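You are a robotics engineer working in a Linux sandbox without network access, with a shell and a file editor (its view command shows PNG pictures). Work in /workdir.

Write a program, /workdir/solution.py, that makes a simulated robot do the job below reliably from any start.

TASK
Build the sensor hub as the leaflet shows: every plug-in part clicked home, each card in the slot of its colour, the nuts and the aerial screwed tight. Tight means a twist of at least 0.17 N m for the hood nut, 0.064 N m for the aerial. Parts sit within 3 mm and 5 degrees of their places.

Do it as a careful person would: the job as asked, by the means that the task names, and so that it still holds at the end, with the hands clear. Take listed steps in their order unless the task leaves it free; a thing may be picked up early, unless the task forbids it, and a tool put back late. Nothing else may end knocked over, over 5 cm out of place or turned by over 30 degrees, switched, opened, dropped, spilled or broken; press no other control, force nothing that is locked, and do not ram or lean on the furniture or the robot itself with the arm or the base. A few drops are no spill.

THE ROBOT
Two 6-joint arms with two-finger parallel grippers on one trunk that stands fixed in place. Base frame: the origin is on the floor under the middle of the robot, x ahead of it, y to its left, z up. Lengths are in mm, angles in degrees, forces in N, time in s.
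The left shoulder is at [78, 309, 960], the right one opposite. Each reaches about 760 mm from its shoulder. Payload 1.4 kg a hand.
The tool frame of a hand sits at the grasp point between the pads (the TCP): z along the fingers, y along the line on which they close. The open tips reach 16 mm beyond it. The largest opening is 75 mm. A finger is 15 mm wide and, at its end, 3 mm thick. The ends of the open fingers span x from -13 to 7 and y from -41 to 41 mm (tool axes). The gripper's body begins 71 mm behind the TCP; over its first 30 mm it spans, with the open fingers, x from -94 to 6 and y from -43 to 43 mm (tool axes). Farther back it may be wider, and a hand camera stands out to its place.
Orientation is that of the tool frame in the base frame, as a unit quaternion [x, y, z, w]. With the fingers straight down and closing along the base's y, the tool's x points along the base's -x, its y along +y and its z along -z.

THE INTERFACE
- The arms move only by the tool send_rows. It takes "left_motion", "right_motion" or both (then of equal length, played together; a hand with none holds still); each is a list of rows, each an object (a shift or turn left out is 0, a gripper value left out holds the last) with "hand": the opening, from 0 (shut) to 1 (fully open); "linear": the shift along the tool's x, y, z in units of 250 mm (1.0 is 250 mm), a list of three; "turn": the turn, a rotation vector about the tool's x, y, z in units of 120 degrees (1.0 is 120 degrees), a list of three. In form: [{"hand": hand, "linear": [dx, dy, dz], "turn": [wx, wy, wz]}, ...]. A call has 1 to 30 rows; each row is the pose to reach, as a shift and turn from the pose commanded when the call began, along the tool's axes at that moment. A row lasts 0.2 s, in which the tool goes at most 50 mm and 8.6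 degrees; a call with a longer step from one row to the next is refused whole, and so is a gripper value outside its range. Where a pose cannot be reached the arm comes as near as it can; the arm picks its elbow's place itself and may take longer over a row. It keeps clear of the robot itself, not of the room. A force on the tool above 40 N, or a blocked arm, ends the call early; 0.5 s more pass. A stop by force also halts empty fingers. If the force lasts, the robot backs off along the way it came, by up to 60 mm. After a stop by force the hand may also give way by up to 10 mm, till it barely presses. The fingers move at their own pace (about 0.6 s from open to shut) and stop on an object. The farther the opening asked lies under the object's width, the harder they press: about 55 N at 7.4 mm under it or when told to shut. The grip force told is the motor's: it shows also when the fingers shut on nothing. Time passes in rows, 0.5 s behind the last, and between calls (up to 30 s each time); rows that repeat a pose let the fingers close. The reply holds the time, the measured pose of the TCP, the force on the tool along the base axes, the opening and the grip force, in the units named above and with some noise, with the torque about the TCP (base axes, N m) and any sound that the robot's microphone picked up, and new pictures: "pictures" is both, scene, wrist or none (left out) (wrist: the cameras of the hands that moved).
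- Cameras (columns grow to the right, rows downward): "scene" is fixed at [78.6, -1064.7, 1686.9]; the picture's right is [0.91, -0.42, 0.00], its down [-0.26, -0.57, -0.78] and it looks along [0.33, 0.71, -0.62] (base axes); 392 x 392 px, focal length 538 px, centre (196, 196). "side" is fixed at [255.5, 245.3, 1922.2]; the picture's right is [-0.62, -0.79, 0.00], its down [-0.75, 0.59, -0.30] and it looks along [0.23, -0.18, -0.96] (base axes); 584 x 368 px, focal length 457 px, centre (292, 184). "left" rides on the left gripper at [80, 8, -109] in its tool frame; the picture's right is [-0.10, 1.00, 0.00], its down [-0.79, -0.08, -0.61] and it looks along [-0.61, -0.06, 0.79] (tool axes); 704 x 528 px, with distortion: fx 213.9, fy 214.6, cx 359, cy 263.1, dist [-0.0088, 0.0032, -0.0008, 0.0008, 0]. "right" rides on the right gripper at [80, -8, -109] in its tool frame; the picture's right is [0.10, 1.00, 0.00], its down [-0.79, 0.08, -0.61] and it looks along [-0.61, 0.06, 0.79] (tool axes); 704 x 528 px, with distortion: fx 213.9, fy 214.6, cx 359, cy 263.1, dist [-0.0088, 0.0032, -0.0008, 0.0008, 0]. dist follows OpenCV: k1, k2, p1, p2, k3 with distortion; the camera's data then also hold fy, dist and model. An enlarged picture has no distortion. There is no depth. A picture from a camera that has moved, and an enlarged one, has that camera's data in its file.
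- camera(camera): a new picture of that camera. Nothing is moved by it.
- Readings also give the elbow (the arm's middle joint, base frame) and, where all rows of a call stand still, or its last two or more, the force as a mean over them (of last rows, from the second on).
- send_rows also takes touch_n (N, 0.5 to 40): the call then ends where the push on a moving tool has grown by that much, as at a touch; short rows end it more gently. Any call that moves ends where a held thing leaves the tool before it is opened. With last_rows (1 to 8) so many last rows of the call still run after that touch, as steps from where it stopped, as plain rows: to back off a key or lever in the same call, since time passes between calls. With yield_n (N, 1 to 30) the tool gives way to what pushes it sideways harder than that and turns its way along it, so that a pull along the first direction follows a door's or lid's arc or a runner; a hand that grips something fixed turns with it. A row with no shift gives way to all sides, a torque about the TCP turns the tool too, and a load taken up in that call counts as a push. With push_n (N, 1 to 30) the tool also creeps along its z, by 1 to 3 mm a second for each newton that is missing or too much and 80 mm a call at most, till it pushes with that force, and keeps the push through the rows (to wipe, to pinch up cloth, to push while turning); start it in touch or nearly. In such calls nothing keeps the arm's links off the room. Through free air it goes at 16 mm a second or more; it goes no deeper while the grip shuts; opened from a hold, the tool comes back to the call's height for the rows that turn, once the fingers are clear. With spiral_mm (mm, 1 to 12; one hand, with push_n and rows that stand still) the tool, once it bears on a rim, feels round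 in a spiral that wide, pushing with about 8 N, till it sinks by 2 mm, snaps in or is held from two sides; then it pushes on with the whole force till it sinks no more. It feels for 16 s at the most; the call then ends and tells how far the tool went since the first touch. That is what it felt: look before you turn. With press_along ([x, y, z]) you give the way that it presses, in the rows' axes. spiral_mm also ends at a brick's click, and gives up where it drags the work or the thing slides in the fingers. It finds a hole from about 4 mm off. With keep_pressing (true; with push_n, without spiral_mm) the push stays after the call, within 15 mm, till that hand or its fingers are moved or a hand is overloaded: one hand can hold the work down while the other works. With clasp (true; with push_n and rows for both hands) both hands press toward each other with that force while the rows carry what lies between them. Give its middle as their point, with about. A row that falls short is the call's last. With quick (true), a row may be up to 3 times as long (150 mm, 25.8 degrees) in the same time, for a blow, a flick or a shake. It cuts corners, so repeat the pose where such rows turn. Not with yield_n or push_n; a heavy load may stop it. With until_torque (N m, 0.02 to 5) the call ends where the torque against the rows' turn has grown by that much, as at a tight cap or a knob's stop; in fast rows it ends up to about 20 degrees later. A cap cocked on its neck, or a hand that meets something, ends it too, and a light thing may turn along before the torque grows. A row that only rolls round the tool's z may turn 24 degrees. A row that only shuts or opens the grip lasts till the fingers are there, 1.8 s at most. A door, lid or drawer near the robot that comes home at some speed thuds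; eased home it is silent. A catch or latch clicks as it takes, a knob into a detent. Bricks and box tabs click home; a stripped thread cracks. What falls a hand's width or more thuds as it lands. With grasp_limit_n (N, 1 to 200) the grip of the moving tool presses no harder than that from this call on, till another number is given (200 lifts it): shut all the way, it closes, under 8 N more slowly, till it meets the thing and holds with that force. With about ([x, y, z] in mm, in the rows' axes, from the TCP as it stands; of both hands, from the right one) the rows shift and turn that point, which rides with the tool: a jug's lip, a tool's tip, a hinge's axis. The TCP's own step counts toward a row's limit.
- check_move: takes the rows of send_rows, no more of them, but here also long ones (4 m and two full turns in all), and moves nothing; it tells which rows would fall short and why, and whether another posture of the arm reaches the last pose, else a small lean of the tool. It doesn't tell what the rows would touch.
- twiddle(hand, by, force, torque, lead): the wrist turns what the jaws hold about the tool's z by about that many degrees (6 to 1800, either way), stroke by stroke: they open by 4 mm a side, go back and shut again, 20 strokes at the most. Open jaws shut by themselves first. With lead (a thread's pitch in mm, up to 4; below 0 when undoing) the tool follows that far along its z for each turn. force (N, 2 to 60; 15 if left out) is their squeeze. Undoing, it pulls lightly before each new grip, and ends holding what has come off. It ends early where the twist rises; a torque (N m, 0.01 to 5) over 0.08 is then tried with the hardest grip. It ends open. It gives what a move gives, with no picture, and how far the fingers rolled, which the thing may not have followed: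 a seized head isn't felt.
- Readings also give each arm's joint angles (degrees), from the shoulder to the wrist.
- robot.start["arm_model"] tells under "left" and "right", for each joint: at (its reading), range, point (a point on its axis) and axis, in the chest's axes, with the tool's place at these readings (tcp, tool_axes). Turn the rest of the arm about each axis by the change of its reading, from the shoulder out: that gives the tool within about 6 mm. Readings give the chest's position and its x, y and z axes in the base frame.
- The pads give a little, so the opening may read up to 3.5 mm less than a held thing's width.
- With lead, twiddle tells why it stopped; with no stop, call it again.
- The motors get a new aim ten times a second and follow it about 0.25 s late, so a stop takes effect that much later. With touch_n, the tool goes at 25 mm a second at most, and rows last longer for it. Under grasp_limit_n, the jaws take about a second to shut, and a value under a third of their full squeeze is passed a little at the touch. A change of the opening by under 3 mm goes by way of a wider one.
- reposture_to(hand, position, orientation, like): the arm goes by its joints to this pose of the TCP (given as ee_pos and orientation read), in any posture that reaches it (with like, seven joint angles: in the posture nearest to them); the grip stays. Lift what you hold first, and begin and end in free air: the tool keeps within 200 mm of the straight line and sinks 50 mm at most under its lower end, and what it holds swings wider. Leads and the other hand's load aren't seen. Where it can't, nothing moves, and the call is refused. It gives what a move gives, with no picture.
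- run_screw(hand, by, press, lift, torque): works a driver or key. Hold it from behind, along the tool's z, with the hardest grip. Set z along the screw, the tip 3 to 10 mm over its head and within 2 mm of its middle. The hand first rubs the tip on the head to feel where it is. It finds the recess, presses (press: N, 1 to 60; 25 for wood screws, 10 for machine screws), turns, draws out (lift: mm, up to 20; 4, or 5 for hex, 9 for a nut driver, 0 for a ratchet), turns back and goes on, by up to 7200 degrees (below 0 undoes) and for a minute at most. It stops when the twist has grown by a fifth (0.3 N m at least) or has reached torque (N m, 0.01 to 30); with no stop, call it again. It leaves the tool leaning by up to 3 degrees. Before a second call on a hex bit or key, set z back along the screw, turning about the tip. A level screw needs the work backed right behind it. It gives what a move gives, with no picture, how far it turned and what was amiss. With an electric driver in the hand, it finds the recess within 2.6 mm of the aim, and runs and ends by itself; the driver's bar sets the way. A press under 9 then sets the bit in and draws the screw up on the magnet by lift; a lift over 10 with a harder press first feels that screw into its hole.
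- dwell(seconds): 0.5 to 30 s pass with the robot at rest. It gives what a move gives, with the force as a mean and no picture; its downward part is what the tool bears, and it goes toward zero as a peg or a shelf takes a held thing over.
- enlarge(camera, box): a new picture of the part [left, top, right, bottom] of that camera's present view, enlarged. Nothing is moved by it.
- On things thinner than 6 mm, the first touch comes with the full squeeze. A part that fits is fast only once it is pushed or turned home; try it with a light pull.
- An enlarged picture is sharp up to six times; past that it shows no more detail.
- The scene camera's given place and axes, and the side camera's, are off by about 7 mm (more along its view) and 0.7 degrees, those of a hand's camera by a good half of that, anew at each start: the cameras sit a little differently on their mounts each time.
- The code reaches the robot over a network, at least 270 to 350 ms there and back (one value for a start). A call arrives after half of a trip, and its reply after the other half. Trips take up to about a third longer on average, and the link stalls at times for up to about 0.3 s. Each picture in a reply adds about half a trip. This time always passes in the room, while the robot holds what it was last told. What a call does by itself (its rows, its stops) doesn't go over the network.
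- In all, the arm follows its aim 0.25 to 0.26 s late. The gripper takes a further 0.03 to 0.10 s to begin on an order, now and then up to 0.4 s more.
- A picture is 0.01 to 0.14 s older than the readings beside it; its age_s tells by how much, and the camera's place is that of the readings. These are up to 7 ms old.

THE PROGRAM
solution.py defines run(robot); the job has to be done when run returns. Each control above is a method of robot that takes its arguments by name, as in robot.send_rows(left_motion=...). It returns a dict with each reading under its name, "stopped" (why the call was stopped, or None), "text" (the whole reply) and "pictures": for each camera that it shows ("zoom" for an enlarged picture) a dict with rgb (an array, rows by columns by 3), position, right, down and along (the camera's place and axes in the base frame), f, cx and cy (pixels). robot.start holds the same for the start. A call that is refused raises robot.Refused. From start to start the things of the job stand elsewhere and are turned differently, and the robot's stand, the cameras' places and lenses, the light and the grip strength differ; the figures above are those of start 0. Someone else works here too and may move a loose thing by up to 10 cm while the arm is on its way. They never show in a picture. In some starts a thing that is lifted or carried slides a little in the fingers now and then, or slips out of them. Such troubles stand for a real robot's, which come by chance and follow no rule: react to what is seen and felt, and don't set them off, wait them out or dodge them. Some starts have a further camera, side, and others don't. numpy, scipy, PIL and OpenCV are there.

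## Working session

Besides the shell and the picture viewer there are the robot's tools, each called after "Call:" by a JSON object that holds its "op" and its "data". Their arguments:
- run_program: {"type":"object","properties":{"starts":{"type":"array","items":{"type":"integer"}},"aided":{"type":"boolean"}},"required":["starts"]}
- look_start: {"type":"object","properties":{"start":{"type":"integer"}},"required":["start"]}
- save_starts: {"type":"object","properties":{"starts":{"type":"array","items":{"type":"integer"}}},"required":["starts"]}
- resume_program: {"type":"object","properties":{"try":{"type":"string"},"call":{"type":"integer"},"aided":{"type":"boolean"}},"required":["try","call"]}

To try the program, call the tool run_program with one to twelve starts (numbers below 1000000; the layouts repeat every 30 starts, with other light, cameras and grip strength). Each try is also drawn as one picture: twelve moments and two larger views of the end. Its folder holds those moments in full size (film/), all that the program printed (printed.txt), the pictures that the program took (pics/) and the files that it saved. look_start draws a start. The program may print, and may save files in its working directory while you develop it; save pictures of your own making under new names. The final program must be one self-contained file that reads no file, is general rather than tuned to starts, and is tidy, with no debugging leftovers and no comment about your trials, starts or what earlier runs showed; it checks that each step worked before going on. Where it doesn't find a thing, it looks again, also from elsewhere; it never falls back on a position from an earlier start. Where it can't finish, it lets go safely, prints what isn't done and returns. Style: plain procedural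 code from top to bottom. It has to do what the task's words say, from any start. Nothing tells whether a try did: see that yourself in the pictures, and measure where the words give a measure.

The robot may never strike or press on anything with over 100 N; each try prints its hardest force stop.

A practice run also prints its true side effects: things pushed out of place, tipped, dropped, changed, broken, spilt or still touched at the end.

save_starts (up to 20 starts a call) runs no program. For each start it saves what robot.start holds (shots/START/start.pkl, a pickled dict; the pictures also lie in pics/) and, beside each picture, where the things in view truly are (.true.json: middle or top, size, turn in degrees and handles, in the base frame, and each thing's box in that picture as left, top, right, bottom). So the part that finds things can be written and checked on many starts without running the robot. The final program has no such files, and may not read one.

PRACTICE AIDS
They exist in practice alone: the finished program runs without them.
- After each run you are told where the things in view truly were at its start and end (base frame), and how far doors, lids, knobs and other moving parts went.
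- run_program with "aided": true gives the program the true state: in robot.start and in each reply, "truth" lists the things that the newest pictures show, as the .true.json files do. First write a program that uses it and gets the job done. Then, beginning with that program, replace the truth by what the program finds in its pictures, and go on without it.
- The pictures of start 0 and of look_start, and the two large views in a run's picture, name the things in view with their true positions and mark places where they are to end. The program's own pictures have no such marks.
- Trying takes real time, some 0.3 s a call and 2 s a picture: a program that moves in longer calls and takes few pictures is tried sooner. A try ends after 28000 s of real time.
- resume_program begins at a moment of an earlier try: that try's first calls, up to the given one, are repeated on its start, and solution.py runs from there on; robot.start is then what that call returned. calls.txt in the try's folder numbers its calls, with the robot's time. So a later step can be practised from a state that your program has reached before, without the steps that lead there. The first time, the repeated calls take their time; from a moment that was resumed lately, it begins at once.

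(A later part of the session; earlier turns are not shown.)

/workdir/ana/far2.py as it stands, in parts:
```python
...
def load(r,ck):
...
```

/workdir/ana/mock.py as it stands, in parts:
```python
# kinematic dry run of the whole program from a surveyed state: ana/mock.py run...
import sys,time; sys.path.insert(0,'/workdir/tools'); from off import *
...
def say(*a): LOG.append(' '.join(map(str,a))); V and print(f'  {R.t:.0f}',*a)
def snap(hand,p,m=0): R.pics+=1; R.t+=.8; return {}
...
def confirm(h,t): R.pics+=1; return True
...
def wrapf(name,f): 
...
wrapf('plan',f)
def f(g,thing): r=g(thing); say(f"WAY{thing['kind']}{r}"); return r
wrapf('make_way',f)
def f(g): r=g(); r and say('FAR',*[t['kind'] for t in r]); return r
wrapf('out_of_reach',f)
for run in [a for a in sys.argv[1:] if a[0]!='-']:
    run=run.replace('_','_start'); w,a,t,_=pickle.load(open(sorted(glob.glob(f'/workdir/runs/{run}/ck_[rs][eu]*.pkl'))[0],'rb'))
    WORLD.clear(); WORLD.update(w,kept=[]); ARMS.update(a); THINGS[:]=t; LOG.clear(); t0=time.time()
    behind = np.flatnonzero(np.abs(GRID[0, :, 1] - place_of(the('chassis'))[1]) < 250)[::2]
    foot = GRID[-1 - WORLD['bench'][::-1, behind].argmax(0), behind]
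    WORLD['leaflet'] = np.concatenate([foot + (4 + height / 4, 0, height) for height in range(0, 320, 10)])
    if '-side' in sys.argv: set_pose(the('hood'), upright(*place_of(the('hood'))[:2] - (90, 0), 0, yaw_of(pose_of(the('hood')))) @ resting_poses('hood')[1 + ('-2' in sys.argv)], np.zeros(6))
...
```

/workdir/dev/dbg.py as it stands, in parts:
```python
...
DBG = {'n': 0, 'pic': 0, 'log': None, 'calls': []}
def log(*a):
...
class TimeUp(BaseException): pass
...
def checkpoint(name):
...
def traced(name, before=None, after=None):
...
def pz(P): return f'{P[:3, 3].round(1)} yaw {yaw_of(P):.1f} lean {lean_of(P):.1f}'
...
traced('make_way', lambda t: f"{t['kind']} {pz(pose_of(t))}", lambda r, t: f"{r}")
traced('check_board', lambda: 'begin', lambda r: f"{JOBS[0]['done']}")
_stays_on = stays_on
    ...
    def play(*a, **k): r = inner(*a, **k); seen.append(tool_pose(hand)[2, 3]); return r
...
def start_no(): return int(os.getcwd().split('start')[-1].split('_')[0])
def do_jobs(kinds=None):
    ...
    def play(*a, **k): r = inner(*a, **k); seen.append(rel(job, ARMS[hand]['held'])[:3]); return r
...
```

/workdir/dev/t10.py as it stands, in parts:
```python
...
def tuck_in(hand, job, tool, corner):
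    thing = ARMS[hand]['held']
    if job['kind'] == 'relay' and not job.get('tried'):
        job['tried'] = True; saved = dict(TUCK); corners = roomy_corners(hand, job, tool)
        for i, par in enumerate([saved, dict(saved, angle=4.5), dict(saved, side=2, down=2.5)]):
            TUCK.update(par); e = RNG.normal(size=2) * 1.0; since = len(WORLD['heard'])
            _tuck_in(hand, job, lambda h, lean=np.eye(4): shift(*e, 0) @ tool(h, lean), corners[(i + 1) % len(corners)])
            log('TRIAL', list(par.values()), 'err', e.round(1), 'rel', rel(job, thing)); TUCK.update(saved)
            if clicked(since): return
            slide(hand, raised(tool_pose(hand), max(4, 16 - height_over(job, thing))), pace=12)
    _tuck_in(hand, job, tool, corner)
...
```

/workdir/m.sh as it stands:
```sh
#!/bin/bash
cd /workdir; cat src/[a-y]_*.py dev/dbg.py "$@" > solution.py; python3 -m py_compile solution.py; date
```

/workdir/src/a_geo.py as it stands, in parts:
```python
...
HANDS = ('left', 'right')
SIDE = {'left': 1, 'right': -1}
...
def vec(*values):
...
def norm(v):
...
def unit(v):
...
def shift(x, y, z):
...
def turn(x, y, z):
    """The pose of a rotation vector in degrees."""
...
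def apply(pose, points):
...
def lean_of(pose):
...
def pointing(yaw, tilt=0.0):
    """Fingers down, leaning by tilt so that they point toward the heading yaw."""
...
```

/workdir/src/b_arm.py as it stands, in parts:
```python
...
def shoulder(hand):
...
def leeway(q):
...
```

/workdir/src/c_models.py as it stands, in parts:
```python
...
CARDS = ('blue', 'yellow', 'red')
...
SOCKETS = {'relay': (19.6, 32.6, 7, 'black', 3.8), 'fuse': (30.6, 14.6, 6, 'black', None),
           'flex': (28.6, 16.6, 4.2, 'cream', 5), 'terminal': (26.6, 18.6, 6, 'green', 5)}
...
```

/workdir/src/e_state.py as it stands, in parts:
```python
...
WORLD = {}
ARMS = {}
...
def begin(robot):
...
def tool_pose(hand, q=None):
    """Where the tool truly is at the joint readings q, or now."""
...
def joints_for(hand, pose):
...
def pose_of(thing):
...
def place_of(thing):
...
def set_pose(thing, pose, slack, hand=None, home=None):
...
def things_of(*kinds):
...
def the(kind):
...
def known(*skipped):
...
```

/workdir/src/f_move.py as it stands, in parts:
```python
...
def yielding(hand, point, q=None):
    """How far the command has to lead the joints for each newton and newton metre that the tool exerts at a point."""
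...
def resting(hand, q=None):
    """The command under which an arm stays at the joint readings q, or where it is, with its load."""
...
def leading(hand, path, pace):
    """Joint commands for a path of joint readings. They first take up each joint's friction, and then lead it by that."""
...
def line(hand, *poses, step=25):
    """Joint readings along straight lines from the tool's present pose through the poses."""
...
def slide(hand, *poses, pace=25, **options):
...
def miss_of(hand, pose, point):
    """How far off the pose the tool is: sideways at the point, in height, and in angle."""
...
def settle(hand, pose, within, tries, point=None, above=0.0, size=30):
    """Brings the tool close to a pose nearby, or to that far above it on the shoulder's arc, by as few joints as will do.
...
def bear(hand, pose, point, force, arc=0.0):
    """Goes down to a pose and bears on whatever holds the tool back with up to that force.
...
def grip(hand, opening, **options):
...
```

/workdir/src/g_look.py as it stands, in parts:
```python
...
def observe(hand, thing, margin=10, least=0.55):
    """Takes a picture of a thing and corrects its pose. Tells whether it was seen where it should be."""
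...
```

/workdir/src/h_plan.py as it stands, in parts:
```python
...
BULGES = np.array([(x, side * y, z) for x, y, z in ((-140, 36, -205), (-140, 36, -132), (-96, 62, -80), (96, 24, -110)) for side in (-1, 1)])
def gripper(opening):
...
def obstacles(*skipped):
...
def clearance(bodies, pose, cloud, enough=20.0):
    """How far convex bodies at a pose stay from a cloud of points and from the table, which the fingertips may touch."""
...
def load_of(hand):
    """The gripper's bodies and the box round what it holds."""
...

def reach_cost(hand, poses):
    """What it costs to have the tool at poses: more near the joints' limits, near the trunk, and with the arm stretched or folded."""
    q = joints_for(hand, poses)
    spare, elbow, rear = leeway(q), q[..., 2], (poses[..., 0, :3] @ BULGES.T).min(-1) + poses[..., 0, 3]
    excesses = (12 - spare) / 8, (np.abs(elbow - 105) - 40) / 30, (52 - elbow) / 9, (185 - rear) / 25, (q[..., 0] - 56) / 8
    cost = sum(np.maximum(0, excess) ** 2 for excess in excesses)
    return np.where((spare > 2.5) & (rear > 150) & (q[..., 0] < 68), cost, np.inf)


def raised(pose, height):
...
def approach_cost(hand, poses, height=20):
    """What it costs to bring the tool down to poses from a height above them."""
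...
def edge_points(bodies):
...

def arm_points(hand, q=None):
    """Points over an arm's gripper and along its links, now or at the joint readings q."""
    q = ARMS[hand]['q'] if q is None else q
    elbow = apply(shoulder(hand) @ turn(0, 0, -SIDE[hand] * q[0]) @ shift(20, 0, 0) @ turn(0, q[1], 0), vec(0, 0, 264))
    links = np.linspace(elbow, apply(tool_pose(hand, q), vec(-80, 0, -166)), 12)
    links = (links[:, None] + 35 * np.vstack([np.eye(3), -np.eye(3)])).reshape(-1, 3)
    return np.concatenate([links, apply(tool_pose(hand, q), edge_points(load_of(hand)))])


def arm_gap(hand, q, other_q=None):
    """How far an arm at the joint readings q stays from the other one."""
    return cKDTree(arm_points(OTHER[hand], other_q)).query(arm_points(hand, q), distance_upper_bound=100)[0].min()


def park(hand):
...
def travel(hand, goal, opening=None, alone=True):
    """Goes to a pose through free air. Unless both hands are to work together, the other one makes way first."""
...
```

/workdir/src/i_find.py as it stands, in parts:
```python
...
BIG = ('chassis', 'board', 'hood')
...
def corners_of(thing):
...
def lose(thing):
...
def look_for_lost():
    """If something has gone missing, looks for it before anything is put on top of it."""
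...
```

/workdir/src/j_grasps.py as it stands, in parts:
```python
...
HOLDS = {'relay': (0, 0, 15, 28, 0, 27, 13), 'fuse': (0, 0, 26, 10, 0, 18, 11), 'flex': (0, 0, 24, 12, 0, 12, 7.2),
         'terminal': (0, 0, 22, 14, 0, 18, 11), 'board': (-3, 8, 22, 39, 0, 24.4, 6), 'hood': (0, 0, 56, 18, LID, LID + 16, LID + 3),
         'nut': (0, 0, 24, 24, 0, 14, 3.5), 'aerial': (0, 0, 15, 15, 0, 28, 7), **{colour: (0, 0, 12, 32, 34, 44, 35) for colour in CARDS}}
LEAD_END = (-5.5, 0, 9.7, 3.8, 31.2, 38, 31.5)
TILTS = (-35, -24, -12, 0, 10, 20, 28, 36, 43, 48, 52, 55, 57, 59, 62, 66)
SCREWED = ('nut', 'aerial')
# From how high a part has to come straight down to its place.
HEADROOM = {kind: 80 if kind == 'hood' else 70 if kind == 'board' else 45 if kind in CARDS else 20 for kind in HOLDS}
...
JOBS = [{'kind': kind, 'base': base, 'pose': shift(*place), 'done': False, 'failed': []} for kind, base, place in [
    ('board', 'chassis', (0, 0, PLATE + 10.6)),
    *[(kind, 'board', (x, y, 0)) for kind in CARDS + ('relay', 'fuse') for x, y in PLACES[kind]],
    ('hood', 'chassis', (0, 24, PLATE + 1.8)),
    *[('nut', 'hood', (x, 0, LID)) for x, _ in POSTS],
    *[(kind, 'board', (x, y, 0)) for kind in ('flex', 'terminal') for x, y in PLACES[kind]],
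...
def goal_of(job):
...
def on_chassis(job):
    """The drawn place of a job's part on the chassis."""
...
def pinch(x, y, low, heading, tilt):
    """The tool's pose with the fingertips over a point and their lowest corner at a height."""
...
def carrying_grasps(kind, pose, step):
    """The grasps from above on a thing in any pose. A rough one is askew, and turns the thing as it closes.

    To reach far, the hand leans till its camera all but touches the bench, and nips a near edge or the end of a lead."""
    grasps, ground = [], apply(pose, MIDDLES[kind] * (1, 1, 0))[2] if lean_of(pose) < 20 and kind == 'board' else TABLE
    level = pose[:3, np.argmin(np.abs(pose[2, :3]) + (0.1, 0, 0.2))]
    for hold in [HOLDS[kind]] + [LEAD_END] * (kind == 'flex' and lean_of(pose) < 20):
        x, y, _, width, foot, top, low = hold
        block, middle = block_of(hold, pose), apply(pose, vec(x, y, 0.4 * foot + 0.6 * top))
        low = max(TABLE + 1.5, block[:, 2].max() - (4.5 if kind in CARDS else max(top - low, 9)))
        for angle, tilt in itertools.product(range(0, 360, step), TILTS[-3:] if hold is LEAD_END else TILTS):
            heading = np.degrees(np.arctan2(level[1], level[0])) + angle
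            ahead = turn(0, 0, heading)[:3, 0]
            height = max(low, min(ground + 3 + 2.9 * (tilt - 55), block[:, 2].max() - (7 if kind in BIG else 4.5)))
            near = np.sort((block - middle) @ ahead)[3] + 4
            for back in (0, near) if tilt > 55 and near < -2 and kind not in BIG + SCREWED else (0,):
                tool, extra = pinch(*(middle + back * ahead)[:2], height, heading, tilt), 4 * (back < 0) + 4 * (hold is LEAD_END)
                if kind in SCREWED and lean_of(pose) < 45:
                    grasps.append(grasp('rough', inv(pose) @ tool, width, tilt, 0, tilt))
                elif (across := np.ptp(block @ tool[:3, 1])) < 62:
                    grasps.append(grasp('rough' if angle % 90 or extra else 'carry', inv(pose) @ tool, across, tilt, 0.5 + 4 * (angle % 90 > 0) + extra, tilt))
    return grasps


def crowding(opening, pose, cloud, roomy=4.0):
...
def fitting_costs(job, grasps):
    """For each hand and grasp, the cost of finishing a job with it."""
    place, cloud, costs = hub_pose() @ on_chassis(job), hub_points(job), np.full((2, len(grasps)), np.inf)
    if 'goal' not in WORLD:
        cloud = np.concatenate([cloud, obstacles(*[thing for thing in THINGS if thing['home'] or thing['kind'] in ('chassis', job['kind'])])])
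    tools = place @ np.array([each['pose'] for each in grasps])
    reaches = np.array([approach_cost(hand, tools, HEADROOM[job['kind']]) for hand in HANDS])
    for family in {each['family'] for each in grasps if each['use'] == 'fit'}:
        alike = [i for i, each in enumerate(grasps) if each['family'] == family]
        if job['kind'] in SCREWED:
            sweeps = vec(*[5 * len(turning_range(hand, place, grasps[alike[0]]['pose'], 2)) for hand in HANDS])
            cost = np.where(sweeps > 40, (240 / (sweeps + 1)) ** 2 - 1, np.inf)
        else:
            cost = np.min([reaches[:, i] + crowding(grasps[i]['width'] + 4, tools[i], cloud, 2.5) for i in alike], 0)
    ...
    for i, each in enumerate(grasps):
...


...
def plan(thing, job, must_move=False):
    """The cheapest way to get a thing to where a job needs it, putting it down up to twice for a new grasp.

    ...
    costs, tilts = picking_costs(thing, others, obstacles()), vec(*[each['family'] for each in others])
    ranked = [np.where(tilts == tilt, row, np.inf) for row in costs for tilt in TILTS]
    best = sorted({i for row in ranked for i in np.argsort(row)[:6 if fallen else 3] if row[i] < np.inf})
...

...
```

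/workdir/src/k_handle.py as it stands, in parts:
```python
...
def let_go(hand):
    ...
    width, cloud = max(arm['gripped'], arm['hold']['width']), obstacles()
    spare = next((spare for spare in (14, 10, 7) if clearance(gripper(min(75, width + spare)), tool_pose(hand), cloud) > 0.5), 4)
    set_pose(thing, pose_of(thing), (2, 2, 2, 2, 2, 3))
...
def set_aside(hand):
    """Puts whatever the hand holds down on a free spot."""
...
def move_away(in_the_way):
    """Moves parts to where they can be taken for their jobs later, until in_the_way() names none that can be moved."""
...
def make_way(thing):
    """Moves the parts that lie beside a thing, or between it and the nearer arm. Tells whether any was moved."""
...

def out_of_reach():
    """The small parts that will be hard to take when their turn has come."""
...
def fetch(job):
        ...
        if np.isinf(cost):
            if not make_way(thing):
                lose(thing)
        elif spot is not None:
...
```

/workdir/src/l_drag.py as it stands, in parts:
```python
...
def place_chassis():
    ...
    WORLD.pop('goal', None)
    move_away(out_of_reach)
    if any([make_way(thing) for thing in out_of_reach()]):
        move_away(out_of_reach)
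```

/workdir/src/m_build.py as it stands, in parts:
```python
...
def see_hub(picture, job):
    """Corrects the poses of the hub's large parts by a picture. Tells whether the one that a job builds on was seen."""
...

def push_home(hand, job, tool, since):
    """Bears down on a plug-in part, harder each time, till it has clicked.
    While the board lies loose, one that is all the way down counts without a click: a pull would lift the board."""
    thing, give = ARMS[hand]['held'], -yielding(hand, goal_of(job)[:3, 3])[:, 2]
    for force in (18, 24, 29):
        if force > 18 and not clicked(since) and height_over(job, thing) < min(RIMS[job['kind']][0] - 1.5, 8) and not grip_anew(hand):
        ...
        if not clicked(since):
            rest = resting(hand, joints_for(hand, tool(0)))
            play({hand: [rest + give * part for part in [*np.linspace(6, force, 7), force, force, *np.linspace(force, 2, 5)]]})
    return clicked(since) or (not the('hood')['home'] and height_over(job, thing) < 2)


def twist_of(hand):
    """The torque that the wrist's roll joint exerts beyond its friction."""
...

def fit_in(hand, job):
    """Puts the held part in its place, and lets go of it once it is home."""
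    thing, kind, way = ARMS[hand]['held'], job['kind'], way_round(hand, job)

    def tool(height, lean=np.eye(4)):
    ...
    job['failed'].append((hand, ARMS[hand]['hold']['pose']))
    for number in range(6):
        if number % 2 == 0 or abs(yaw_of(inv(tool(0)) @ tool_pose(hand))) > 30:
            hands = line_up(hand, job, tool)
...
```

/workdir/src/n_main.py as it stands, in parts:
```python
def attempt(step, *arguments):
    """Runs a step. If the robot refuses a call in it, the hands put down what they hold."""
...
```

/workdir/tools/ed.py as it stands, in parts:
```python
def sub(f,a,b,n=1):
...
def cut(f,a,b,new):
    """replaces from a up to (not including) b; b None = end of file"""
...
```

```bash
cd /workdir && cp -r src src_030 && python3 - <<'E'
exec(open('tools/ed.py').read())
# reach and pushing costs
sub('src/h_plan.py','''def reach_cost(hand, poses):
    """What it costs to have the tool at poses: more near the joints' limits, near the trunk, and with the arm stretched or folded."""
    q = joints_for(hand, poses)
    spare, elbow, rear = leeway(q), q[..., 2], (poses[..., 0, :3] @ BULGES.T).min(-1) + poses[..., 0, 3]
''','''def rear_of(poses):
    """How far ahead of the trunk's middle the gripper ends."""
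    return (poses[..., 0, :3] @ BULGES.T).min(-1) + poses[..., 0, 3]


def pushing_cost(poses):
    """In a hard push the command leads the tool toward the trunk, where the arm does not go."""
    return (np.maximum(0, 230 - rear_of(poses)) / 10) ** 2


def reach_cost(hand, poses):
    """What it costs to have the tool at poses: more near the joints' limits, near the trunk, and with the arm stretched or folded."""
    q = joints_for(hand, poses)
    spare, elbow, rear = leeway(q), q[..., 2], rear_of(poses)
''')
sub('src/j_grasps.py','''SCREWED = ('nut', 'aerial')
''','''FLAT_TILTS = (70, 74, 78)
SCREWED = ('nut', 'aerial')
PLUGGED = CARDS + tuple(SOCKETS)
''')
sub('src/j_grasps.py','''TILTS[-3:] if hold is LEAD_END else TILTS):''','''TILTS[-3:] if hold is LEAD_END else TILTS + FLAT_TILTS * (kind == 'hood')):''')
sub('src/j_grasps.py','''for row in costs for tilt in TILTS]''','''for row in costs for tilt in TILTS + FLAT_TILTS]''')
sub('src/j_grasps.py','''HEADROOM[job['kind']]) for hand in HANDS])
''','''HEADROOM[job['kind']]) for hand in HANDS]) + pushing_cost(tools) * (job['kind'] in PLUGGED)
''')
sub('src/k_handle.py','''tool_pose(hand), cloud) > 0.5), 4)''','''tool_pose(hand), cloud) > 2), 4)''')
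sub('src/k_handle.py','''def out_of_reach():''','''def raking(thing, lying, back, height):
    """The tool's pose, turned as given, with the fingertips just past the far edge of a thing's top, or so far back and up from there."""
    way, corners = unit(lying[:3, 2] * (1, 1, 0)), corners_of(thing)
    top = corners[corners[:, 2] > corners[:, 2].max() - 3]
    middle = top.mean(0)
    return shift(*middle + way * (((top - middle) @ way).max() + 6 - back) + (0, 0, 2 + height)) @ lying @ shift(0, 0, -16)


def draw_nearer(thing):
    """Lays the shut fingers on their side over a far part that no grasp reaches, and draws it in. Tells whether it could try."""
    cloud, options = obstacles(thing), []
    for hand, yaw, tilt, roll in itertools.product(HANDS, range(-30, 31, 10), range(46, 71, 3), (-90, 90)):
        way = (place_of(thing) - shoulder(hand)[:3, 3])[:2]
        lying = pointing(np.degrees(np.arctan2(way[1], way[0])) + yaw, tilt) @ turn(0, 0, roll)
        options.append((approach_cost(hand, raking(thing, lying, 0, 0)) + (tilt / 25) ** 2 + (yaw / 20) ** 2, hand, lying))
    cost, hand, lying = next((option for option in sorted(options, key=first) if np.isinf(option[0]) or all(
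        clearance(gripper(0), raised(pose, 50), cloud + (0, 0, 50)) > 2
        and cKDTree(cloud).query(arm_points(option[1], joints_for(option[1], pose))[:72])[0].min() > 12
        for pose in (raking(thing, option[2], back, 0) for back in (0, 25, 50)))), (np.inf, None, None))
    if np.isinf(cost) or thing['kind'] in BIG + ('aerial',) or norm((place_of(thing) - shoulder(hand)[:3, 3])[:2]) < 630:
        return False
    travel(hand, raking(thing, lying, 40, 55), 0)
    if confirm(hand, thing):
        for height in (22, 8):
            settle(hand, raking(thing, lying, 0, height), 2.5, 3)
            observe(hand, thing)
        point = apply(raking(thing, lying, 0, 0), vec(0, 0, 16))
        bear(hand, raking(thing, lying, 0, -2), point, 1.5)
        play({hand: leading(hand, line(hand, raking(thing, lying, 50, -2), step=10), 6) - 1.5 * yielding(hand, point)[:, 2]})
        slide(hand, raised(tool_pose(hand), 55))
        lose(thing)
    look_for_lost()
    return True


def out_of_reach():''')
sub('src/k_handle.py','''            if not make_way(thing):
''','''            if not (make_way(thing) or draw_nearer(thing)):
''')
sub('src/l_drag.py','''    move_away(out_of_reach)
    if any([make_way(thing) for thing in out_of_reach()]):
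        move_away(out_of_reach)
''','''    move_away(out_of_reach)
    for remedy in (make_way, draw_nearer, draw_nearer):
        if any([remedy(thing) for thing in out_of_reach() if thing['found']]):
            move_away(out_of_reach)
''')
# pressing
sub('src/m_build.py','''def push_home(hand, job, tool, since):''','''def thrust(hand, pose, point, force):
    """Pushes down at a point with a force that grows and wanes again."""
    rest, give = resting(hand, joints_for(hand, pose)), -yielding(hand, point)[:, 2]
    play({hand: [rest + give * part for part in [*np.linspace(6, force, 7), force, force, *np.linspace(force, 2, 5)]]})


def push_home(hand, job, tool, since):''')
sub('src/m_build.py','''    thing, give = ARMS[hand]['held'], -yielding(hand, goal_of(job)[:3, 3])[:, 2]
''','''    thing = ARMS[hand]['held']
''')
sub('src/m_build.py','''            rest = resting(hand, joints_for(hand, tool(0)))
            play({hand: [rest + give * part for part in [*np.linspace(6, force, 7), force, force, *np.linspace(force, 2, 5)]]})
''','''            thrust(hand, tool(0), goal_of(job)[:3, 3], force)
''')
sub('src/m_build.py','''def twist_of(hand):''','''def press_on(job, force):
    """Presses on a part that sits in its socket with the fingertips, shut or astride a flex's lead."""
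    astride, top, cloud = job['kind'] == 'flex', HOLDS[job['kind']][5], obstacles()

    def tool(hold, height):
        return raised(goal_of(job) @ hold, height)
    holds = [(pinch(0, 0, top, heading, tilt), tilt) for heading in range(0, 360, 180 if astride else 90) for tilt in TILTS[2:8]]
    cost, hand, hold = min(((approach_cost(hand, tool(hold, 0), 45) + pushing_cost(tool(hold, 0)) + (tilt / 15) ** 2
                             + crowding(16 * astride, tool(hold, 4), cloud), hand, hold) for hand in HANDS for hold, tilt in holds), key=first)
    if np.isinf(cost):
        return
    travel(hand, tool(hold, 50), 16 * astride)
    for height in (30, 5):
        see_hub(snap(hand, goal_of(job)[:3, 3], 60), job)
        settle(hand, tool(hold, height), 1.2, 3)
    if astride:
        grip(hand, 6)
    point = apply(goal_of(job), vec(0, 0, top))
    bear(hand, tool(hold, 0), point, 2)
    thrust(hand, tool(hold, 0), point, force)
    play({hand: [resting(hand)] * 3}, 16 * astride)
    slide(hand, raised(tool_pose(hand), 45))


def clicks_missing():
    """How many of the plug-in parts in place have not been heard to click, or have been heard to come loose again."""
    return sum(job['done'] for job in JOBS if job['kind'] in PLUGGED) + WORLD['heard'].count('pop') - WORLD['heard'].count('snap')


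def secure(job, missing, since):
    """While a job has left more clicks missing than before, presses on its part and, if one came loose, on the others."""
    bare = [other for other in JOBS if other['done'] and other['kind'] in (('flex', 'terminal') if the('hood')['home'] else PLUGGED)]
    doubtful = sorted((other for other in bare if other is job or 'pop' in WORLD['heard'][since:]),
                      key=lambda other: norm((on_chassis(other) - on_chassis(job))[:3, 3]))
    for other, force in [(other, 22) for other in doubtful] + [(other, 28) for other in doubtful[:3]]:
        if clicks_missing() > missing:
            press_on(other, force)
    if clicks_missing() > missing:
        print(f"A click was not heard at the {job['kind']}.")


def twist_of(hand):''')
sub('src/m_build.py','''    for number in range(6):
        if not job['done'] and (job['kind'] == 'hood' ''','''    missing, since = clicks_missing(), len(WORLD['heard'])
    for number in range(6):
        if not job['done'] and (job['kind'] == 'hood' ''')
sub('src/m_build.py','''        fit_in(hand, job)
        set_aside(hand)
''','''        fit_in(hand, job)
        set_aside(hand)
    secure(job, missing, since)
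''')
sub('dev/dbg.py','''traced('check_board',''','''traced('press_on', lambda j, f: f"{j['kind']} {j['pose'][:2, 3]} {f} missing {clicks_missing()}", lambda r, j, f: f"missing {clicks_missing()}")
traced('thrust', None, lambda r, h, p, point, f: f"{f} {vec(*miss_of(h, p, point)).round(1)} F{force(h).round()}")
traced('draw_nearer', lambda t: f"{t['kind']} {pz(pose_of(t))}", lambda r, t: f"{r} {[pz(pose_of(o)) for o in things_of(t['kind']) if o['found']]}")
traced('check_board',''')
sub('ana/mock.py','''def f(g,thing): r=g(thing); say(f"WAY''','''def f(g,thing):
    P=pose_of(thing); lo=globals()['lose']; globals()['lose']=lambda t: set_pose(t,shift(*45*unit((tool_pose(LAST[0])[:3,3]-P[:3,3])*(1,1,0)))@P,np.zeros(6))
    r=g(thing); globals()['lose']=lo; say(f"DRAW{thing['kind']}{r}"+(f"{LAST[0][0]}{180-lean_of(tool_pose(LAST[0])):.0f}" if r else '')); return r
wrapf('draw_nearer',f)
LAST=[None]
def f(g,hand,*a,**k): r=g(hand,*a,**k); LAST[0]=hand; return r
wrapf('travel',f)
def f(g,job,force): say('PRESS'); return g(job,force)
wrapf('press_on',f)
def f(g,thing): r=g(thing); say(f"WAY''')
E
export OMP_NUM_THREADS=1 OPENBLAS_NUM_THREADS=1; time python3 ana/mock.py 030_24 2>&1 | tail -5 | cut -c1-2500
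```

```text
030_start24 cpu 152 time 1817 calls 477 pics 198 blue:rc0/13 > flex:rf0/12 > terminal:rf0/14 > nut:lf0/24 > DRAG[560. -24.]-91>[420. -20.]-90(0.0) FAR fuse fuse:rr59/16 > yellow:lg19/56 > relay:lf10/15 > board:lf27/22 > board:lf10/22 blue:rg0/56 H0/12 yellow:lg20/56 H28/12 red:lc10/32 > red:lg0/56 H20/12 relay:rf28/15 > relay:rf0/28 relay:lf28/15 relay:rc62/28 > relay:rf10/28 fuse:rf0/26 fuse:rf20/26 hood:rr78/53 > hood:rf20/18 nut:lf0/24 S235 nut:rf0/24 S235 flex:rf10/12 flex:rf10/12 flex:rf55/24 flex:rf55/12 > flex:rf0/12 terminal:rf0/14 terminal:rf28/22 terminal:rf0/14 aerial:rf1/15 S235
real	2m33.223s
user	2m31.028s
sys	0m0.656s
```

```bash
cd /workdir && python3 - <<'E'
exec(open('tools/ed.py').read())
cut('src/k_handle.py','def draw_nearer(thing):','    travel(hand, raking(thing, lying, 40, 55), 0)','''def raking_turn(thing):
    """The hand and the turn of its tool that can best draw a thing in, with the gripper and the forearm clear of the others."""
    cloud, options = obstacles(thing), []
    for hand, yaw, tilt, roll in itertools.product(HANDS, range(-30, 31, 10), range(46, 71, 3), (-90, 90)):
        way = (place_of(thing) - shoulder(hand)[:3, 3])[:2]
        lying = pointing(np.degrees(np.arctan2(way[1], way[0])) + yaw, tilt) @ turn(0, 0, roll)
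        if norm(way) > 630 and (cost := approach_cost(hand, raking(thing, lying, 0, 0))) < np.inf:
            options.append((cost + (tilt / 25) ** 2 + (yaw / 20) ** 2, hand, lying))
    others = cKDTree(cloud)
    for _, hand, lying in sorted(options, key=first):
        if all(clearance(gripper(0), raised(pose, 50), cloud + (0, 0, 50)) > 2 and others.query(link_points(hand, joints_for(hand, pose)))[0].min() > 12
               for pose in (raking(thing, lying, back, 0) for back in (0, 25, 50))):
            return hand, lying
    return None, None


def draw_nearer(thing):
    """Lays the shut fingers on their side over a small part that no grasp reaches, and draws it in. Tells whether it could try."""
    hand, lying = (None, None) if thing['kind'] in BIG + ('aerial',) else raking_turn(thing)
    if hand is None:
        return False
''')
cut('src/h_plan.py','def arm_points(hand, q=None):','def arm_gap','''def link_points(hand, q):
    """Points round an arm's links from the elbow to the wrist, at the joint readings q."""
    elbow = apply(shoulder(hand) @ turn(0, 0, -SIDE[hand] * q[0]) @ shift(20, 0, 0) @ turn(0, q[1], 0), vec(0, 0, 264))
    links = np.linspace(elbow, apply(tool_pose(hand, q), vec(-80, 0, -166)), 12)
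    return (links[:, None] + 35 * np.vstack([np.eye(3), -np.eye(3)])).reshape(-1, 3)


def arm_points(hand, q=None):
    """Points over an arm's gripper and along its links, now or at the joint readings q."""
    q = ARMS[hand]['q'] if q is None else q
    return np.concatenate([link_points(hand, q), apply(tool_pose(hand, q), edge_points(load_of(hand)))])


''')
E
cat > ana/far3.py <<'E'
import sys; sys.argv=sys.argv[:1]; __name__='x'
exec(open('/workdir/ana/far2.py').read())
import time
for ck in ('placed','j07'):
    load('030_24',ck)
    for th in known():
        if th['kind']=='fuse' and not th['home']:
            t=time.time(); h,l=raking_turn(th); print(ck,place_of(th),h,l is not None and (180-lean_of(l),joints_for(h,raking(th,l,0,0)),joints_for(h,raking(th,l,40,55))),time.time()-t)
    print([ (t['kind'],place_of(t)) for t in out_of_reach()])
load('030_24','j07'); r=plan(the('hood'),JOBS[9]); print(r[0],r[1],r[2]['use'],r[2]['family'])
load('030_20','j15')
for job in JOBS:
    if job['kind'] in ('flex','terminal'):
        astride, top, cloud = job['kind'] == 'flex', HOLDS[job['kind']][5], obstacles()
        def tool(hold, height): return raised(goal_of(job) @ hold, height)
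        holds = [(pinch(0, 0, top, heading, tilt), tilt,heading) for heading in range(0, 360, 180 if astride else 90) for tilt in TILTS[2:8]]
        print(job['kind'],goal_of(job)[:3,3],[(round(float(c),1),*r) for c,*r in sorted(((approach_cost(hand, tool(hold, 0), 45) + pushing_cost(tool(hold, 0)) + (tilt / 15) ** 2 + crowding(16 * astride, tool(hold, 4), cloud), hand[0], tilt,hd) for hand in HANDS for hold, tilt,hd in holds), key=first)[:4]])
E
export OMP_NUM_THREADS=1 OPENBLAS_NUM_THREADS=1; python3 ana/far3.py; grep -n "fuse" runs/030_start24/log.txt | grep -v "see p\|recog" | head -20 | cut -c1-200
```

```text
placed [723.6 -21.4 749. ] right (67.0, array([ 19.7,  88.1,  41.1, -13.1,  95.6,  89.4]), array([ 20.2,  68. ,  70.5, -22.3,  96.1,  89.6])) 0.35038018226623535
placed [ 585.9 -240.8  749. ] None False 0.20420026779174805
[('fuse', array([723.6, -21.4, 749. ]))]
j07 [724.5 -22.  749. ] right (67.0, array([ 20. ,  88. ,  41.3, -13. ,  95.8,  89.9]), array([ 20.6,  67.8,  70.7, -22.2,  96.3,  90.1])) 0.36040759086608887
[('fuse', array([724.5, -22. , 749. ]))]
14.814772515857273 right rough 78
flex [363.7 116.2 767.6] [(0.0, 'l', 0, 0), (0.5, 'l', 10, 0), (0.6, 'l', 0, 180), (1.1, 'l', -12, 180)]
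flex [363.5  84.2 767.6] [(0.0, 'l', 0, 0), (0.5, 'l', 10, 0), (0.6, 'r', 10, 180), (1.9, 'r', 20, 180)]
flex [363.4  52.3 767.7] [(0.0, 'l', 0, 0), (0.5, 'r', 10, 180), (0.5, 'l', 10, 0), (0.6, 'r', 0, 180)]
flex [363.2  20.3 767.7] [(0.0, 'l', 0, 0), (0.0, 'r', 0, 180), (0.5, 'r', 10, 180), (0.5, 'l', 10, 0)]
terminal [363.  -11.7 767.8] [(0.0, 'r', 0, 180), (0.0, 'l', 0, 0), (0.4, 'l', 10, 0), (0.4, 'r', 10, 180)]
terminal [362.9 -43.7 767.8] [(0.0, 'r', 0, 180), (0.4, 'l', 10, 0), (0.4, 'r', 10, 180), (0.5, 'l', 0, 0)]
terminal [362.7 -75.7 767.9] [(0.0, 'r', 0, 180), (0.4, 'r', 10, 180), (0.6, 'l', 10, 0), (0.6, 'r', -12, 180)]
141:[133] t254 make_way fuse [723.6 -21.4 740. ] yaw -169.3 lean 0.0
564:[463] t984 do_job ===== fuse [82. -3.]
565:[463] t984 pick right fuse fit w26 open42 tilt20 at [ 587.2 -241.7  740. ] yaw 135.6 lean 0.0 q[  4.  66.  50.  51.  75. -43.]
567:[465] t988   confirm -> fuse True
575:[472] t1000 line_up right fuse goal [ 418.8 -102.9  767.2] yaw -89.9 lean 0.2
592:[480] t1021   has_entered -> fuse True [ -0.   -0.9  -1.7   0.8   4.  179.8]
596:[483] t1029   do_job -> fuse DONE=True cpu 208
598:[483] t1029 do_job ===== fuse [42. -3.]
599:[483] t1029 make_way fuse [724.5 -22.  740. ] yaw -169.2 lean 0.0
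601:[483] t1029 lose fuse [724. -22. 749.]
605:[486] t1033 make_way fuse [725.4 -20.3 740. ] yaw -168.7 lean 0.0
607:[486] t1033 lose fuse [725. -20. 749.]
611:[489] t1037 make_way fuse [726.8 -22.9 740. ] yaw 11.2 lean 0.0
613:[489] t1037 lose fuse [727. -23. 749.]
617:[492] t1042 make_way fuse [726.7 -23.5 740. ] yaw -168.9 lean 0.0
619:[492] t1042 lose fuse [727. -24. 749.]
623:[495] t1046 make_way fuse [729.5 -24.1 740. ] yaw 11.2 lean 0.0
625:[495] t1046 lose fuse [730. -24. 749.]
629:[498] t1050 make_way fuse [726.7 -23.8 740. ] yaw -168.9 lean 0.0
631:[498] t1050 lose fuse [727. -24. 749.]
```

```bash
cd /workdir && cat > dev/t16.py <<'E'
def main(robot):
    global push_home
    DBG['cap'] = 3800
    n = start_no()
    begin(robot); log(os.getcwd()); attempt(prepare); checkpoint('survey')
    if n in (114, 144, 174):
        global move_away
        inner = move_away
        def move_away(f): return inner((lambda: [t for t in f() if t['kind'] != 'fuse']) if f is out_of_reach else f)
    attempt(place_chassis); checkpoint('placed')
    if n in (114, 144, 174):
        move_away = inner
        move_away(lambda: [t for t in things_of('fuse', 'hood') if t['found'] and place_of(t)[0] > 660])
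        for hand in HANDS: park(hand)
        print([(t['kind'], place_of(t).round()) for t in things_of('fuse', 'hood')])
        return
    if n in (54, 84):
        def push_home(hand, job, tool, since): return True
    do_jobs()
E
./m.sh dev/t16.py && export OMP_NUM_THREADS=1 OPENBLAS_NUM_THREADS=1 && timeout 500 python3 ana/drydbg.py 2>&1 | tail -5 | cut -c1-300
```

```text
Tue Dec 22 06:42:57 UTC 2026
t 1083 cpu 104 not:
```

Call:
{"op": "run_program", "data": {"starts": [54,84,114,144,174,55]}}

```text
start 54: the program ran to its end; ended at 2529 s after 1221 calls; force stops 0; side effects: none; picture: runs/031_start54/film.png
truly, at the start (base frame, mm): hub chassis middle [561.0, -30.0, 786.0], turned -92.0 degrees; main board middle [655.0, 303.0, 765.0], turned 72.0 degrees; hub hood middle [786.0, -421.0, 780.0], turned 120.0 degrees; blue sensor card middle [397.0, -4.0, 744.0], turned 52.0 degrees; yellow sensor card middle [423.0, 444.0, 744.0], turned -11.0 degrees; red sensor card middle [498.0, 244.0, 756.0], turned -137.0 degrees; relay middle [516.0, 427.0, 753.0], turned -111.0 degrees; relay middle [714.0, -118.0, 753.0], turned -5.0 degrees; relay middle [372.0, 303.0, 753.0], turned -121.0 degrees; fuse carrier middle [585.0, -245.0, 749.0], turned -44.0 degrees; fuse carrier middle [723.0, -27.0, 749.0], turned -169.0 degrees; flex connector middle [373.0, -72.0, 759.0], turned 168.0 degrees; flex connector middle [674.0, -153.0, 759.0], turned -33.0 degrees; flex connector middle [526.0, -206.0, 759.0], turned 164.0 degrees; flex connector middle [627.0, -307.0, 759.0], turned 113.0 degrees; terminal plug middle [408.0, -148.0, 749.0], turned -111.0 degrees
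truly, at the end (base frame, mm): hub chassis middle [420.0, -25.0, 786.0], turned -91.0 degrees; main board middle [419.0, -24.0, 779.0], turned -91.0 degrees; hub hood middle [443.0, -26.0, 799.0], turned -91.0 degrees; blue sensor card middle [440.0, 70.0, 790.0], turned -91.0 degrees; yellow sensor card middle [440.0, 43.0, 790.0], turned -90.0 degrees; red sensor card middle [440.0, 15.0, 790.0], turned -91.0 degrees; relay middle [455.0, -123.0, 781.0], turned -90.0 degrees; relay middle [456.0, -59.0, 781.0], turned -91.0 degrees; relay middle [455.0, -91.0, 781.0], turned -90.0 degrees; fuse carrier middle [415.0, -106.0, 777.0], turned -91.0 degrees; flex connector middle [371.0, 72.0, 787.0], turned -91.0 degrees; flex connector middle [370.0, 8.0, 787.0], turned -90.0 degrees; flex connector middle [371.0, 40.0, 787.0], turned -91.0 degrees; flex connector middle [370.0, -24.0, 787.0], turned -88.0 degrees; terminal plug middle [370.0, -56.0, 777.0], turned -91.0 degrees; terminal plug middle [369.0, -88.0, 777.0], turned -90.0 degrees
t 2528 cpu 442 not:

start 84: the program ran to its end; ended at 2338 s after 1111 calls; force stops 0; side effects: none; picture: runs/031_start84/film.png
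truly, at the start (base frame, mm): hub chassis middle [561.0, -30.0, 786.0], turned -92.0 degrees; main board middle [655.0, 303.0, 765.0], turned 72.0 degrees; hub hood middle [786.0, -421.0, 780.0], turned 120.0 degrees; blue sensor card middle [397.0, -4.0, 744.0], turned 52.0 degrees; yellow sensor card middle [423.0, 444.0, 744.0], turned -11.0 degrees; red sensor card middle [498.0, 244.0, 756.0], turned -137.0 degrees; relay middle [516.0, 427.0, 753.0], turned -111.0 degrees; relay middle [714.0, -118.0, 753.0], turned -5.0 degrees; relay middle [372.0, 303.0, 753.0], turned -121.0 degrees; fuse carrier middle [585.0, -245.0, 749.0], turned -44.0 degrees; fuse carrier middle [723.0, -27.0, 749.0], turned -169.0 degrees; flex connector middle [373.0, -72.0, 759.0], turned 168.0 degrees; flex connector middle [674.0, -153.0, 759.0], turned -33.0 degrees; flex connector middle [526.0, -206.0, 759.0], turned 164.0 degrees; flex connector middle [627.0, -307.0, 759.0], turned 113.0 degrees; terminal plug middle [408.0, -148.0, 749.0], turned -111.0 degrees
truly, at the end (base frame, mm): hub chassis middle [420.0, -23.0, 786.0], turned -90.0 degrees; main board middle [420.0, -22.0, 779.0], turned -90.0 degrees; hub hood middle [443.0, -23.0, 799.0], turned -90.0 degrees; blue sensor card middle [440.0, 73.0, 790.0], turned -90.0 degrees; yellow sensor card middle [440.0, 45.0, 790.0], turned -90.0 degrees; red sensor card middle [440.0, 17.0, 790.0], turned -91.0 degrees; relay middle [456.0, -121.0, 781.0], turned -90.0 degrees; relay middle [456.0, -57.0, 781.0], turned -91.0 degrees; relay middle [456.0, -89.0, 781.0], turned -90.0 degrees; fuse carrier middle [416.0, -64.0, 777.0], turned -90.0 degrees; fuse carrier middle [416.0, -104.0, 777.0], turned -91.0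 degrees; flex connector middle [370.0, 74.0, 787.0], turned -90.0 degrees; flex connector middle [370.0, 10.0, 787.0], turned -89.0 degrees; flex connector middle [370.0, 42.0, 787.0], turned -90.0 degrees; flex connector middle [370.0, -22.0, 787.0], turned -90.0 degrees; terminal plug middle [370.0, -54.0, 777.0], turned -90.0 degrees
t 2337 cpu 393 not:

start 114: the program ran to its end; ended at 439 s after 197 calls; force stops 0; side effects: none; picture: runs/031_start114/film.png
truly, at the start (base frame, mm): hub chassis middle [561.0, -30.0, 786.0], turned -92.0 degrees; main board middle [655.0, 303.0, 765.0], turned 72.0 degrees; hub hood middle [786.0, -421.0, 780.0], turned 120.0 degrees; blue sensor card middle [397.0, -4.0, 744.0], turned 52.0 degrees; yellow sensor card middle [423.0, 444.0, 744.0], turned -11.0 degrees; red sensor card middle [498.0, 244.0, 756.0], turned -137.0 degrees; relay middle [516.0, 427.0, 753.0], turned -111.0 degrees; relay middle [714.0, -118.0, 753.0], turned -5.0 degrees; relay middle [372.0, 303.0, 753.0], turned -121.0 degrees; fuse carrier middle [585.0, -245.0, 749.0], turned -44.0 degrees; fuse carrier middle [723.0, -27.0, 749.0], turned -169.0 degrees; flex connector middle [373.0, -72.0, 759.0], turned 168.0 degrees; flex connector middle [674.0, -153.0, 759.0], turned -33.0 degrees; flex connector middle [526.0, -206.0, 759.0], turned 164.0 degrees; flex connector middle [627.0, -307.0, 759.0], turned 113.0 degrees; terminal plug middle [408.0, -148.0, 749.0], turned -111.0 degrees
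truly, at the end (base frame, mm): hub chassis middle [419.0, -25.0, 786.0], turned -91.0 degrees; main board middle [655.0, 303.0, 765.0], turned 72.0 degrees; hub hood middle [816.0, -432.0, 780.0], turned 130.0 degrees; blue sensor card middle [411.0, -285.0, 744.0], turned -76.0 degrees; yellow sensor card middle [423.0, 444.0, 744.0], turned -11.0 degrees; red sensor card middle [498.0, 244.0, 756.0], turned -137.0 degrees; relay middle [516.0, 427.0, 753.0], turned -111.0 degrees; relay middle [714.0, -118.0, 753.0], turned -5.0 degrees; relay middle [372.0, 303.0, 753.0], turned -121.0 degrees; fuse carrier middle [585.0, -245.0, 749.0], turned -44.0 degrees; fuse carrier middle [440.0, -393.0, 749.0], turned -135.0 degrees; flex connector middle [489.0, -299.0, 759.0], turned -91.0 degrees; flex connector middle [674.0, -153.0, 759.0], turned -33.0 degrees; flex connector middle [526.0, -206.0, 759.0], turned 164.0 degrees; flex connector middle [627.0, -307.0, 759.0], turned 113.0 degrees; terminal plug middle [374.0, -235.0, 749.0], turned -109.0 degrees
[('hood', array([ 819., -426.,  781.])), ('fuse', array([ 440., -393.,  749.])), ('fuse', array([ 587., -239.,  749.]))]

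start 144: the program ran to its end; ended at 525 s after 244 calls; force stops 0; side effects: none; picture: runs/031_start144/film.png
truly, at the start (base frame, mm): hub chassis middle [561.0, -30.0, 786.0], turned -92.0 degrees; main board middle [655.0, 303.0, 765.0], turned 72.0 degrees; hub hood middle [786.0, -421.0, 780.0], turned 120.0 degrees; blue sensor card middle [397.0, -4.0, 744.0], turned 52.0 degrees; yellow sensor card middle [423.0, 444.0, 744.0], turned -11.0 degrees; red sensor card middle [498.0, 244.0, 756.0], turned -137.0 degrees; relay middle [516.0, 427.0, 753.0], turned -111.0 degrees; relay middle [714.0, -118.0, 753.0], turned -5.0 degrees; relay middle [372.0, 303.0, 753.0], turned -121.0 degrees; fuse carrier middle [585.0, -245.0, 749.0], turned -44.0 degrees; fuse carrier middle [723.0, -27.0, 749.0], turned -169.0 degrees; flex connector middle [373.0, -72.0, 759.0], turned 168.0 degrees; flex connector middle [674.0, -153.0, 759.0], turned -33.0 degrees; flex connector middle [526.0, -206.0, 759.0], turned 164.0 degrees; flex connector middle [627.0, -307.0, 759.0], turned 113.0 degrees; terminal plug middle [408.0, -148.0, 749.0], turned -111.0 degrees
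truly, at the end (base frame, mm): hub chassis middle [420.0, -24.0, 786.0], turned -90.0 degrees; main board middle [655.0, 303.0, 765.0], turned 72.0 degrees; hub hood middle [648.0, -413.0, 780.0], turned -139.0 degrees; blue sensor card middle [406.0, -283.0, 744.0], turned -90.0 degrees; yellow sensor card middle [423.0, 444.0, 744.0], turned -11.0 degrees; red sensor card middle [498.0, 244.0, 756.0], turned -137.0 degrees; relay middle [516.0, 427.0, 753.0], turned -111.0 degrees; relay middle [714.0, -118.0, 753.0], turned -5.0 degrees; relay middle [372.0, 303.0, 753.0], turned -121.0 degrees; fuse carrier middle [585.0, -245.0, 749.0], turned -44.0 degrees; fuse carrier middle [377.0, -215.0, 749.0], turned 135.0 degrees; flex connector middle [487.0, -295.0, 759.0], turned -76.0 degrees; flex connector middle [674.0, -153.0, 759.0], turned -33.0 degrees; flex connector middle [526.0, -206.0, 759.0], turned 164.0 degrees; flex connector middle [627.0, -307.0, 759.0], turned 113.0 degrees; terminal plug middle [426.0, -363.0, 749.0], turned -165.0 degrees
[('hood', array([ 650., -412.,  781.])), ('fuse', array([ 376., -211.,  749.])), ('fuse', array([ 587., -242.,  749.]))]

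start 174: the program ran to its end; ended at 405 s after 192 calls; force stops 0; side effects: none; picture: runs/031_start174/film.png
truly, at the start (base frame, mm): hub chassis middle [561.0, -30.0, 786.0], turned -92.0 degrees; main board middle [655.0, 303.0, 765.0], turned 72.0 degrees; hub hood middle [786.0, -421.0, 780.0], turned 120.0 degrees; blue sensor card middle [397.0, -4.0, 744.0], turned 52.0 degrees; yellow sensor card middle [423.0, 444.0, 744.0], turned -11.0 degrees; red sensor card middle [498.0, 244.0, 756.0], turned -137.0 degrees; relay middle [516.0, 427.0, 753.0], turned -111.0 degrees; relay middle [714.0, -118.0, 753.0], turned -5.0 degrees; relay middle [372.0, 303.0, 753.0], turned -121.0 degrees; fuse carrier middle [585.0, -245.0, 749.0], turned -44.0 degrees; fuse carrier middle [723.0, -27.0, 749.0], turned -169.0 degrees; flex connector middle [373.0, -72.0, 759.0], turned 168.0 degrees; flex connector middle [674.0, -153.0, 759.0], turned -33.0 degrees; flex connector middle [526.0, -206.0, 759.0], turned 164.0 degrees; flex connector middle [627.0, -307.0, 759.0], turned 113.0 degrees; terminal plug middle [408.0, -148.0, 749.0], turned -111.0 degrees
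truly, at the end (base frame, mm): hub chassis middle [417.0, -25.0, 786.0], turned -91.0 degrees; main board middle [655.0, 303.0, 765.0], turned 72.0 degrees; hub hood middle [652.0, -559.0, 780.0], turned -167.0 degrees; blue sensor card middle [428.0, -298.0, 744.0], turned -75.0 degrees; yellow sensor card middle [423.0, 444.0, 744.0], turned -11.0 degrees; red sensor card middle [498.0, 244.0, 756.0], turned -137.0 degrees; relay middle [516.0, 427.0, 753.0], turned -111.0 degrees; relay middle [714.0, -118.0, 753.0], turned -5.0 degrees; relay middle [372.0, 303.0, 753.0], turned -121.0 degrees; fuse carrier middle [585.0, -245.0, 749.0], turned -44.0 degrees; fuse carrier middle [535.0, -152.0, 749.0], turned -90.0 degrees; flex connector middle [393.0, -229.0, 759.0], turned 75.0 degrees; flex connector middle [674.0, -153.0, 759.0], turned -33.0 degrees; flex connector middle [526.0, -206.0, 759.0], turned 164.0 degrees; flex connector middle [627.0, -307.0, 759.0], turned 113.0 degrees; terminal plug middle [406.0, -373.0, 749.0], turned -179.0 degrees
[('hood', array([ 655., -557.,  783.])), ('fuse', array([ 539., -150.,  749.])), ('fuse', array([ 588., -241.,  749.]))]

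start 55: the program ran to its end; ended at 2020 s after 934 calls; force stops 0; side effects: none; picture: runs/031_start55/film.png
truly, at the start (base frame, mm): hub chassis middle [530.0, 90.0, 786.0], turned -90.0 degrees; main board middle [575.0, 395.0, 765.0], turned -90.0 degrees; hub hood middle [642.0, -307.0, 780.0], turned -109.0 degrees; blue sensor card middle [438.0, 309.0, 744.0], turned -83.0 degrees; yellow sensor card middle [339.0, 352.0, 744.0], turned -38.0 degrees; red sensor card middle [323.0, 172.0, 744.0], turned 134.0 degrees; relay middle [664.0, 272.0, 753.0], turned -178.0 degrees; relay middle [738.0, 358.0, 753.0], turned 136.0 degrees; relay middle [645.0, 197.0, 753.0], turned 120.0 degrees; fuse carrier middle [362.0, 464.0, 749.0], turned -117.0 degrees; fuse carrier middle [463.0, -143.0, 749.0], turned -148.0 degrees; flex connector middle [525.0, -126.0, 759.0], turned -13.0 degrees; flex connector middle [673.0, 21.0, 759.0], turned -103.0 degrees; flex connector middle [398.0, -48.0, 759.0], turned 162.0 degrees; flex connector middle [370.0, -261.0, 759.0], turned -156.0 degrees; terminal plug middle [429.0, -316.0, 749.0], turned -137.0 degrees
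truly, at the end (base frame, mm): hub chassis middle [405.0, 25.0, 786.0], turned -89.0 degrees; main board middle [405.0, 25.0, 779.0], turned -89.0 degrees; hub hood middle [429.0, 26.0, 799.0], turned -90.0 degrees; blue sensor card middle [424.0, 120.0, 790.0], turned -90.0 degrees; yellow sensor card middle [424.0, 92.0, 790.0], turned -89.0 degrees; red sensor card middle [424.0, 64.0, 790.0], turned -90.0 degrees; relay middle [442.0, -73.0, 781.0], turned -89.0 degrees; relay middle [442.0, -9.0, 781.0], turned -88.0 degrees; relay middle [442.0, -41.0, 781.0], turned -88.0 degrees; fuse carrier middle [402.0, -17.0, 777.0], turned -90.0 degrees; fuse carrier middle [403.0, -57.0, 777.0], turned -90.0 degrees; flex connector middle [355.0, 57.0, 787.0], turned -89.0 degrees; flex connector middle [356.0, 25.0, 787.0], turned -89.0 degrees; flex connector middle [355.0, 121.0, 787.0], turned -90.0 degrees; flex connector middle [355.0, 89.0, 787.0], turned -89.0 degrees; terminal plug middle [356.0, -7.0, 777.0], turned -89.0 degrees
t 2020 cpu 325 not:
```

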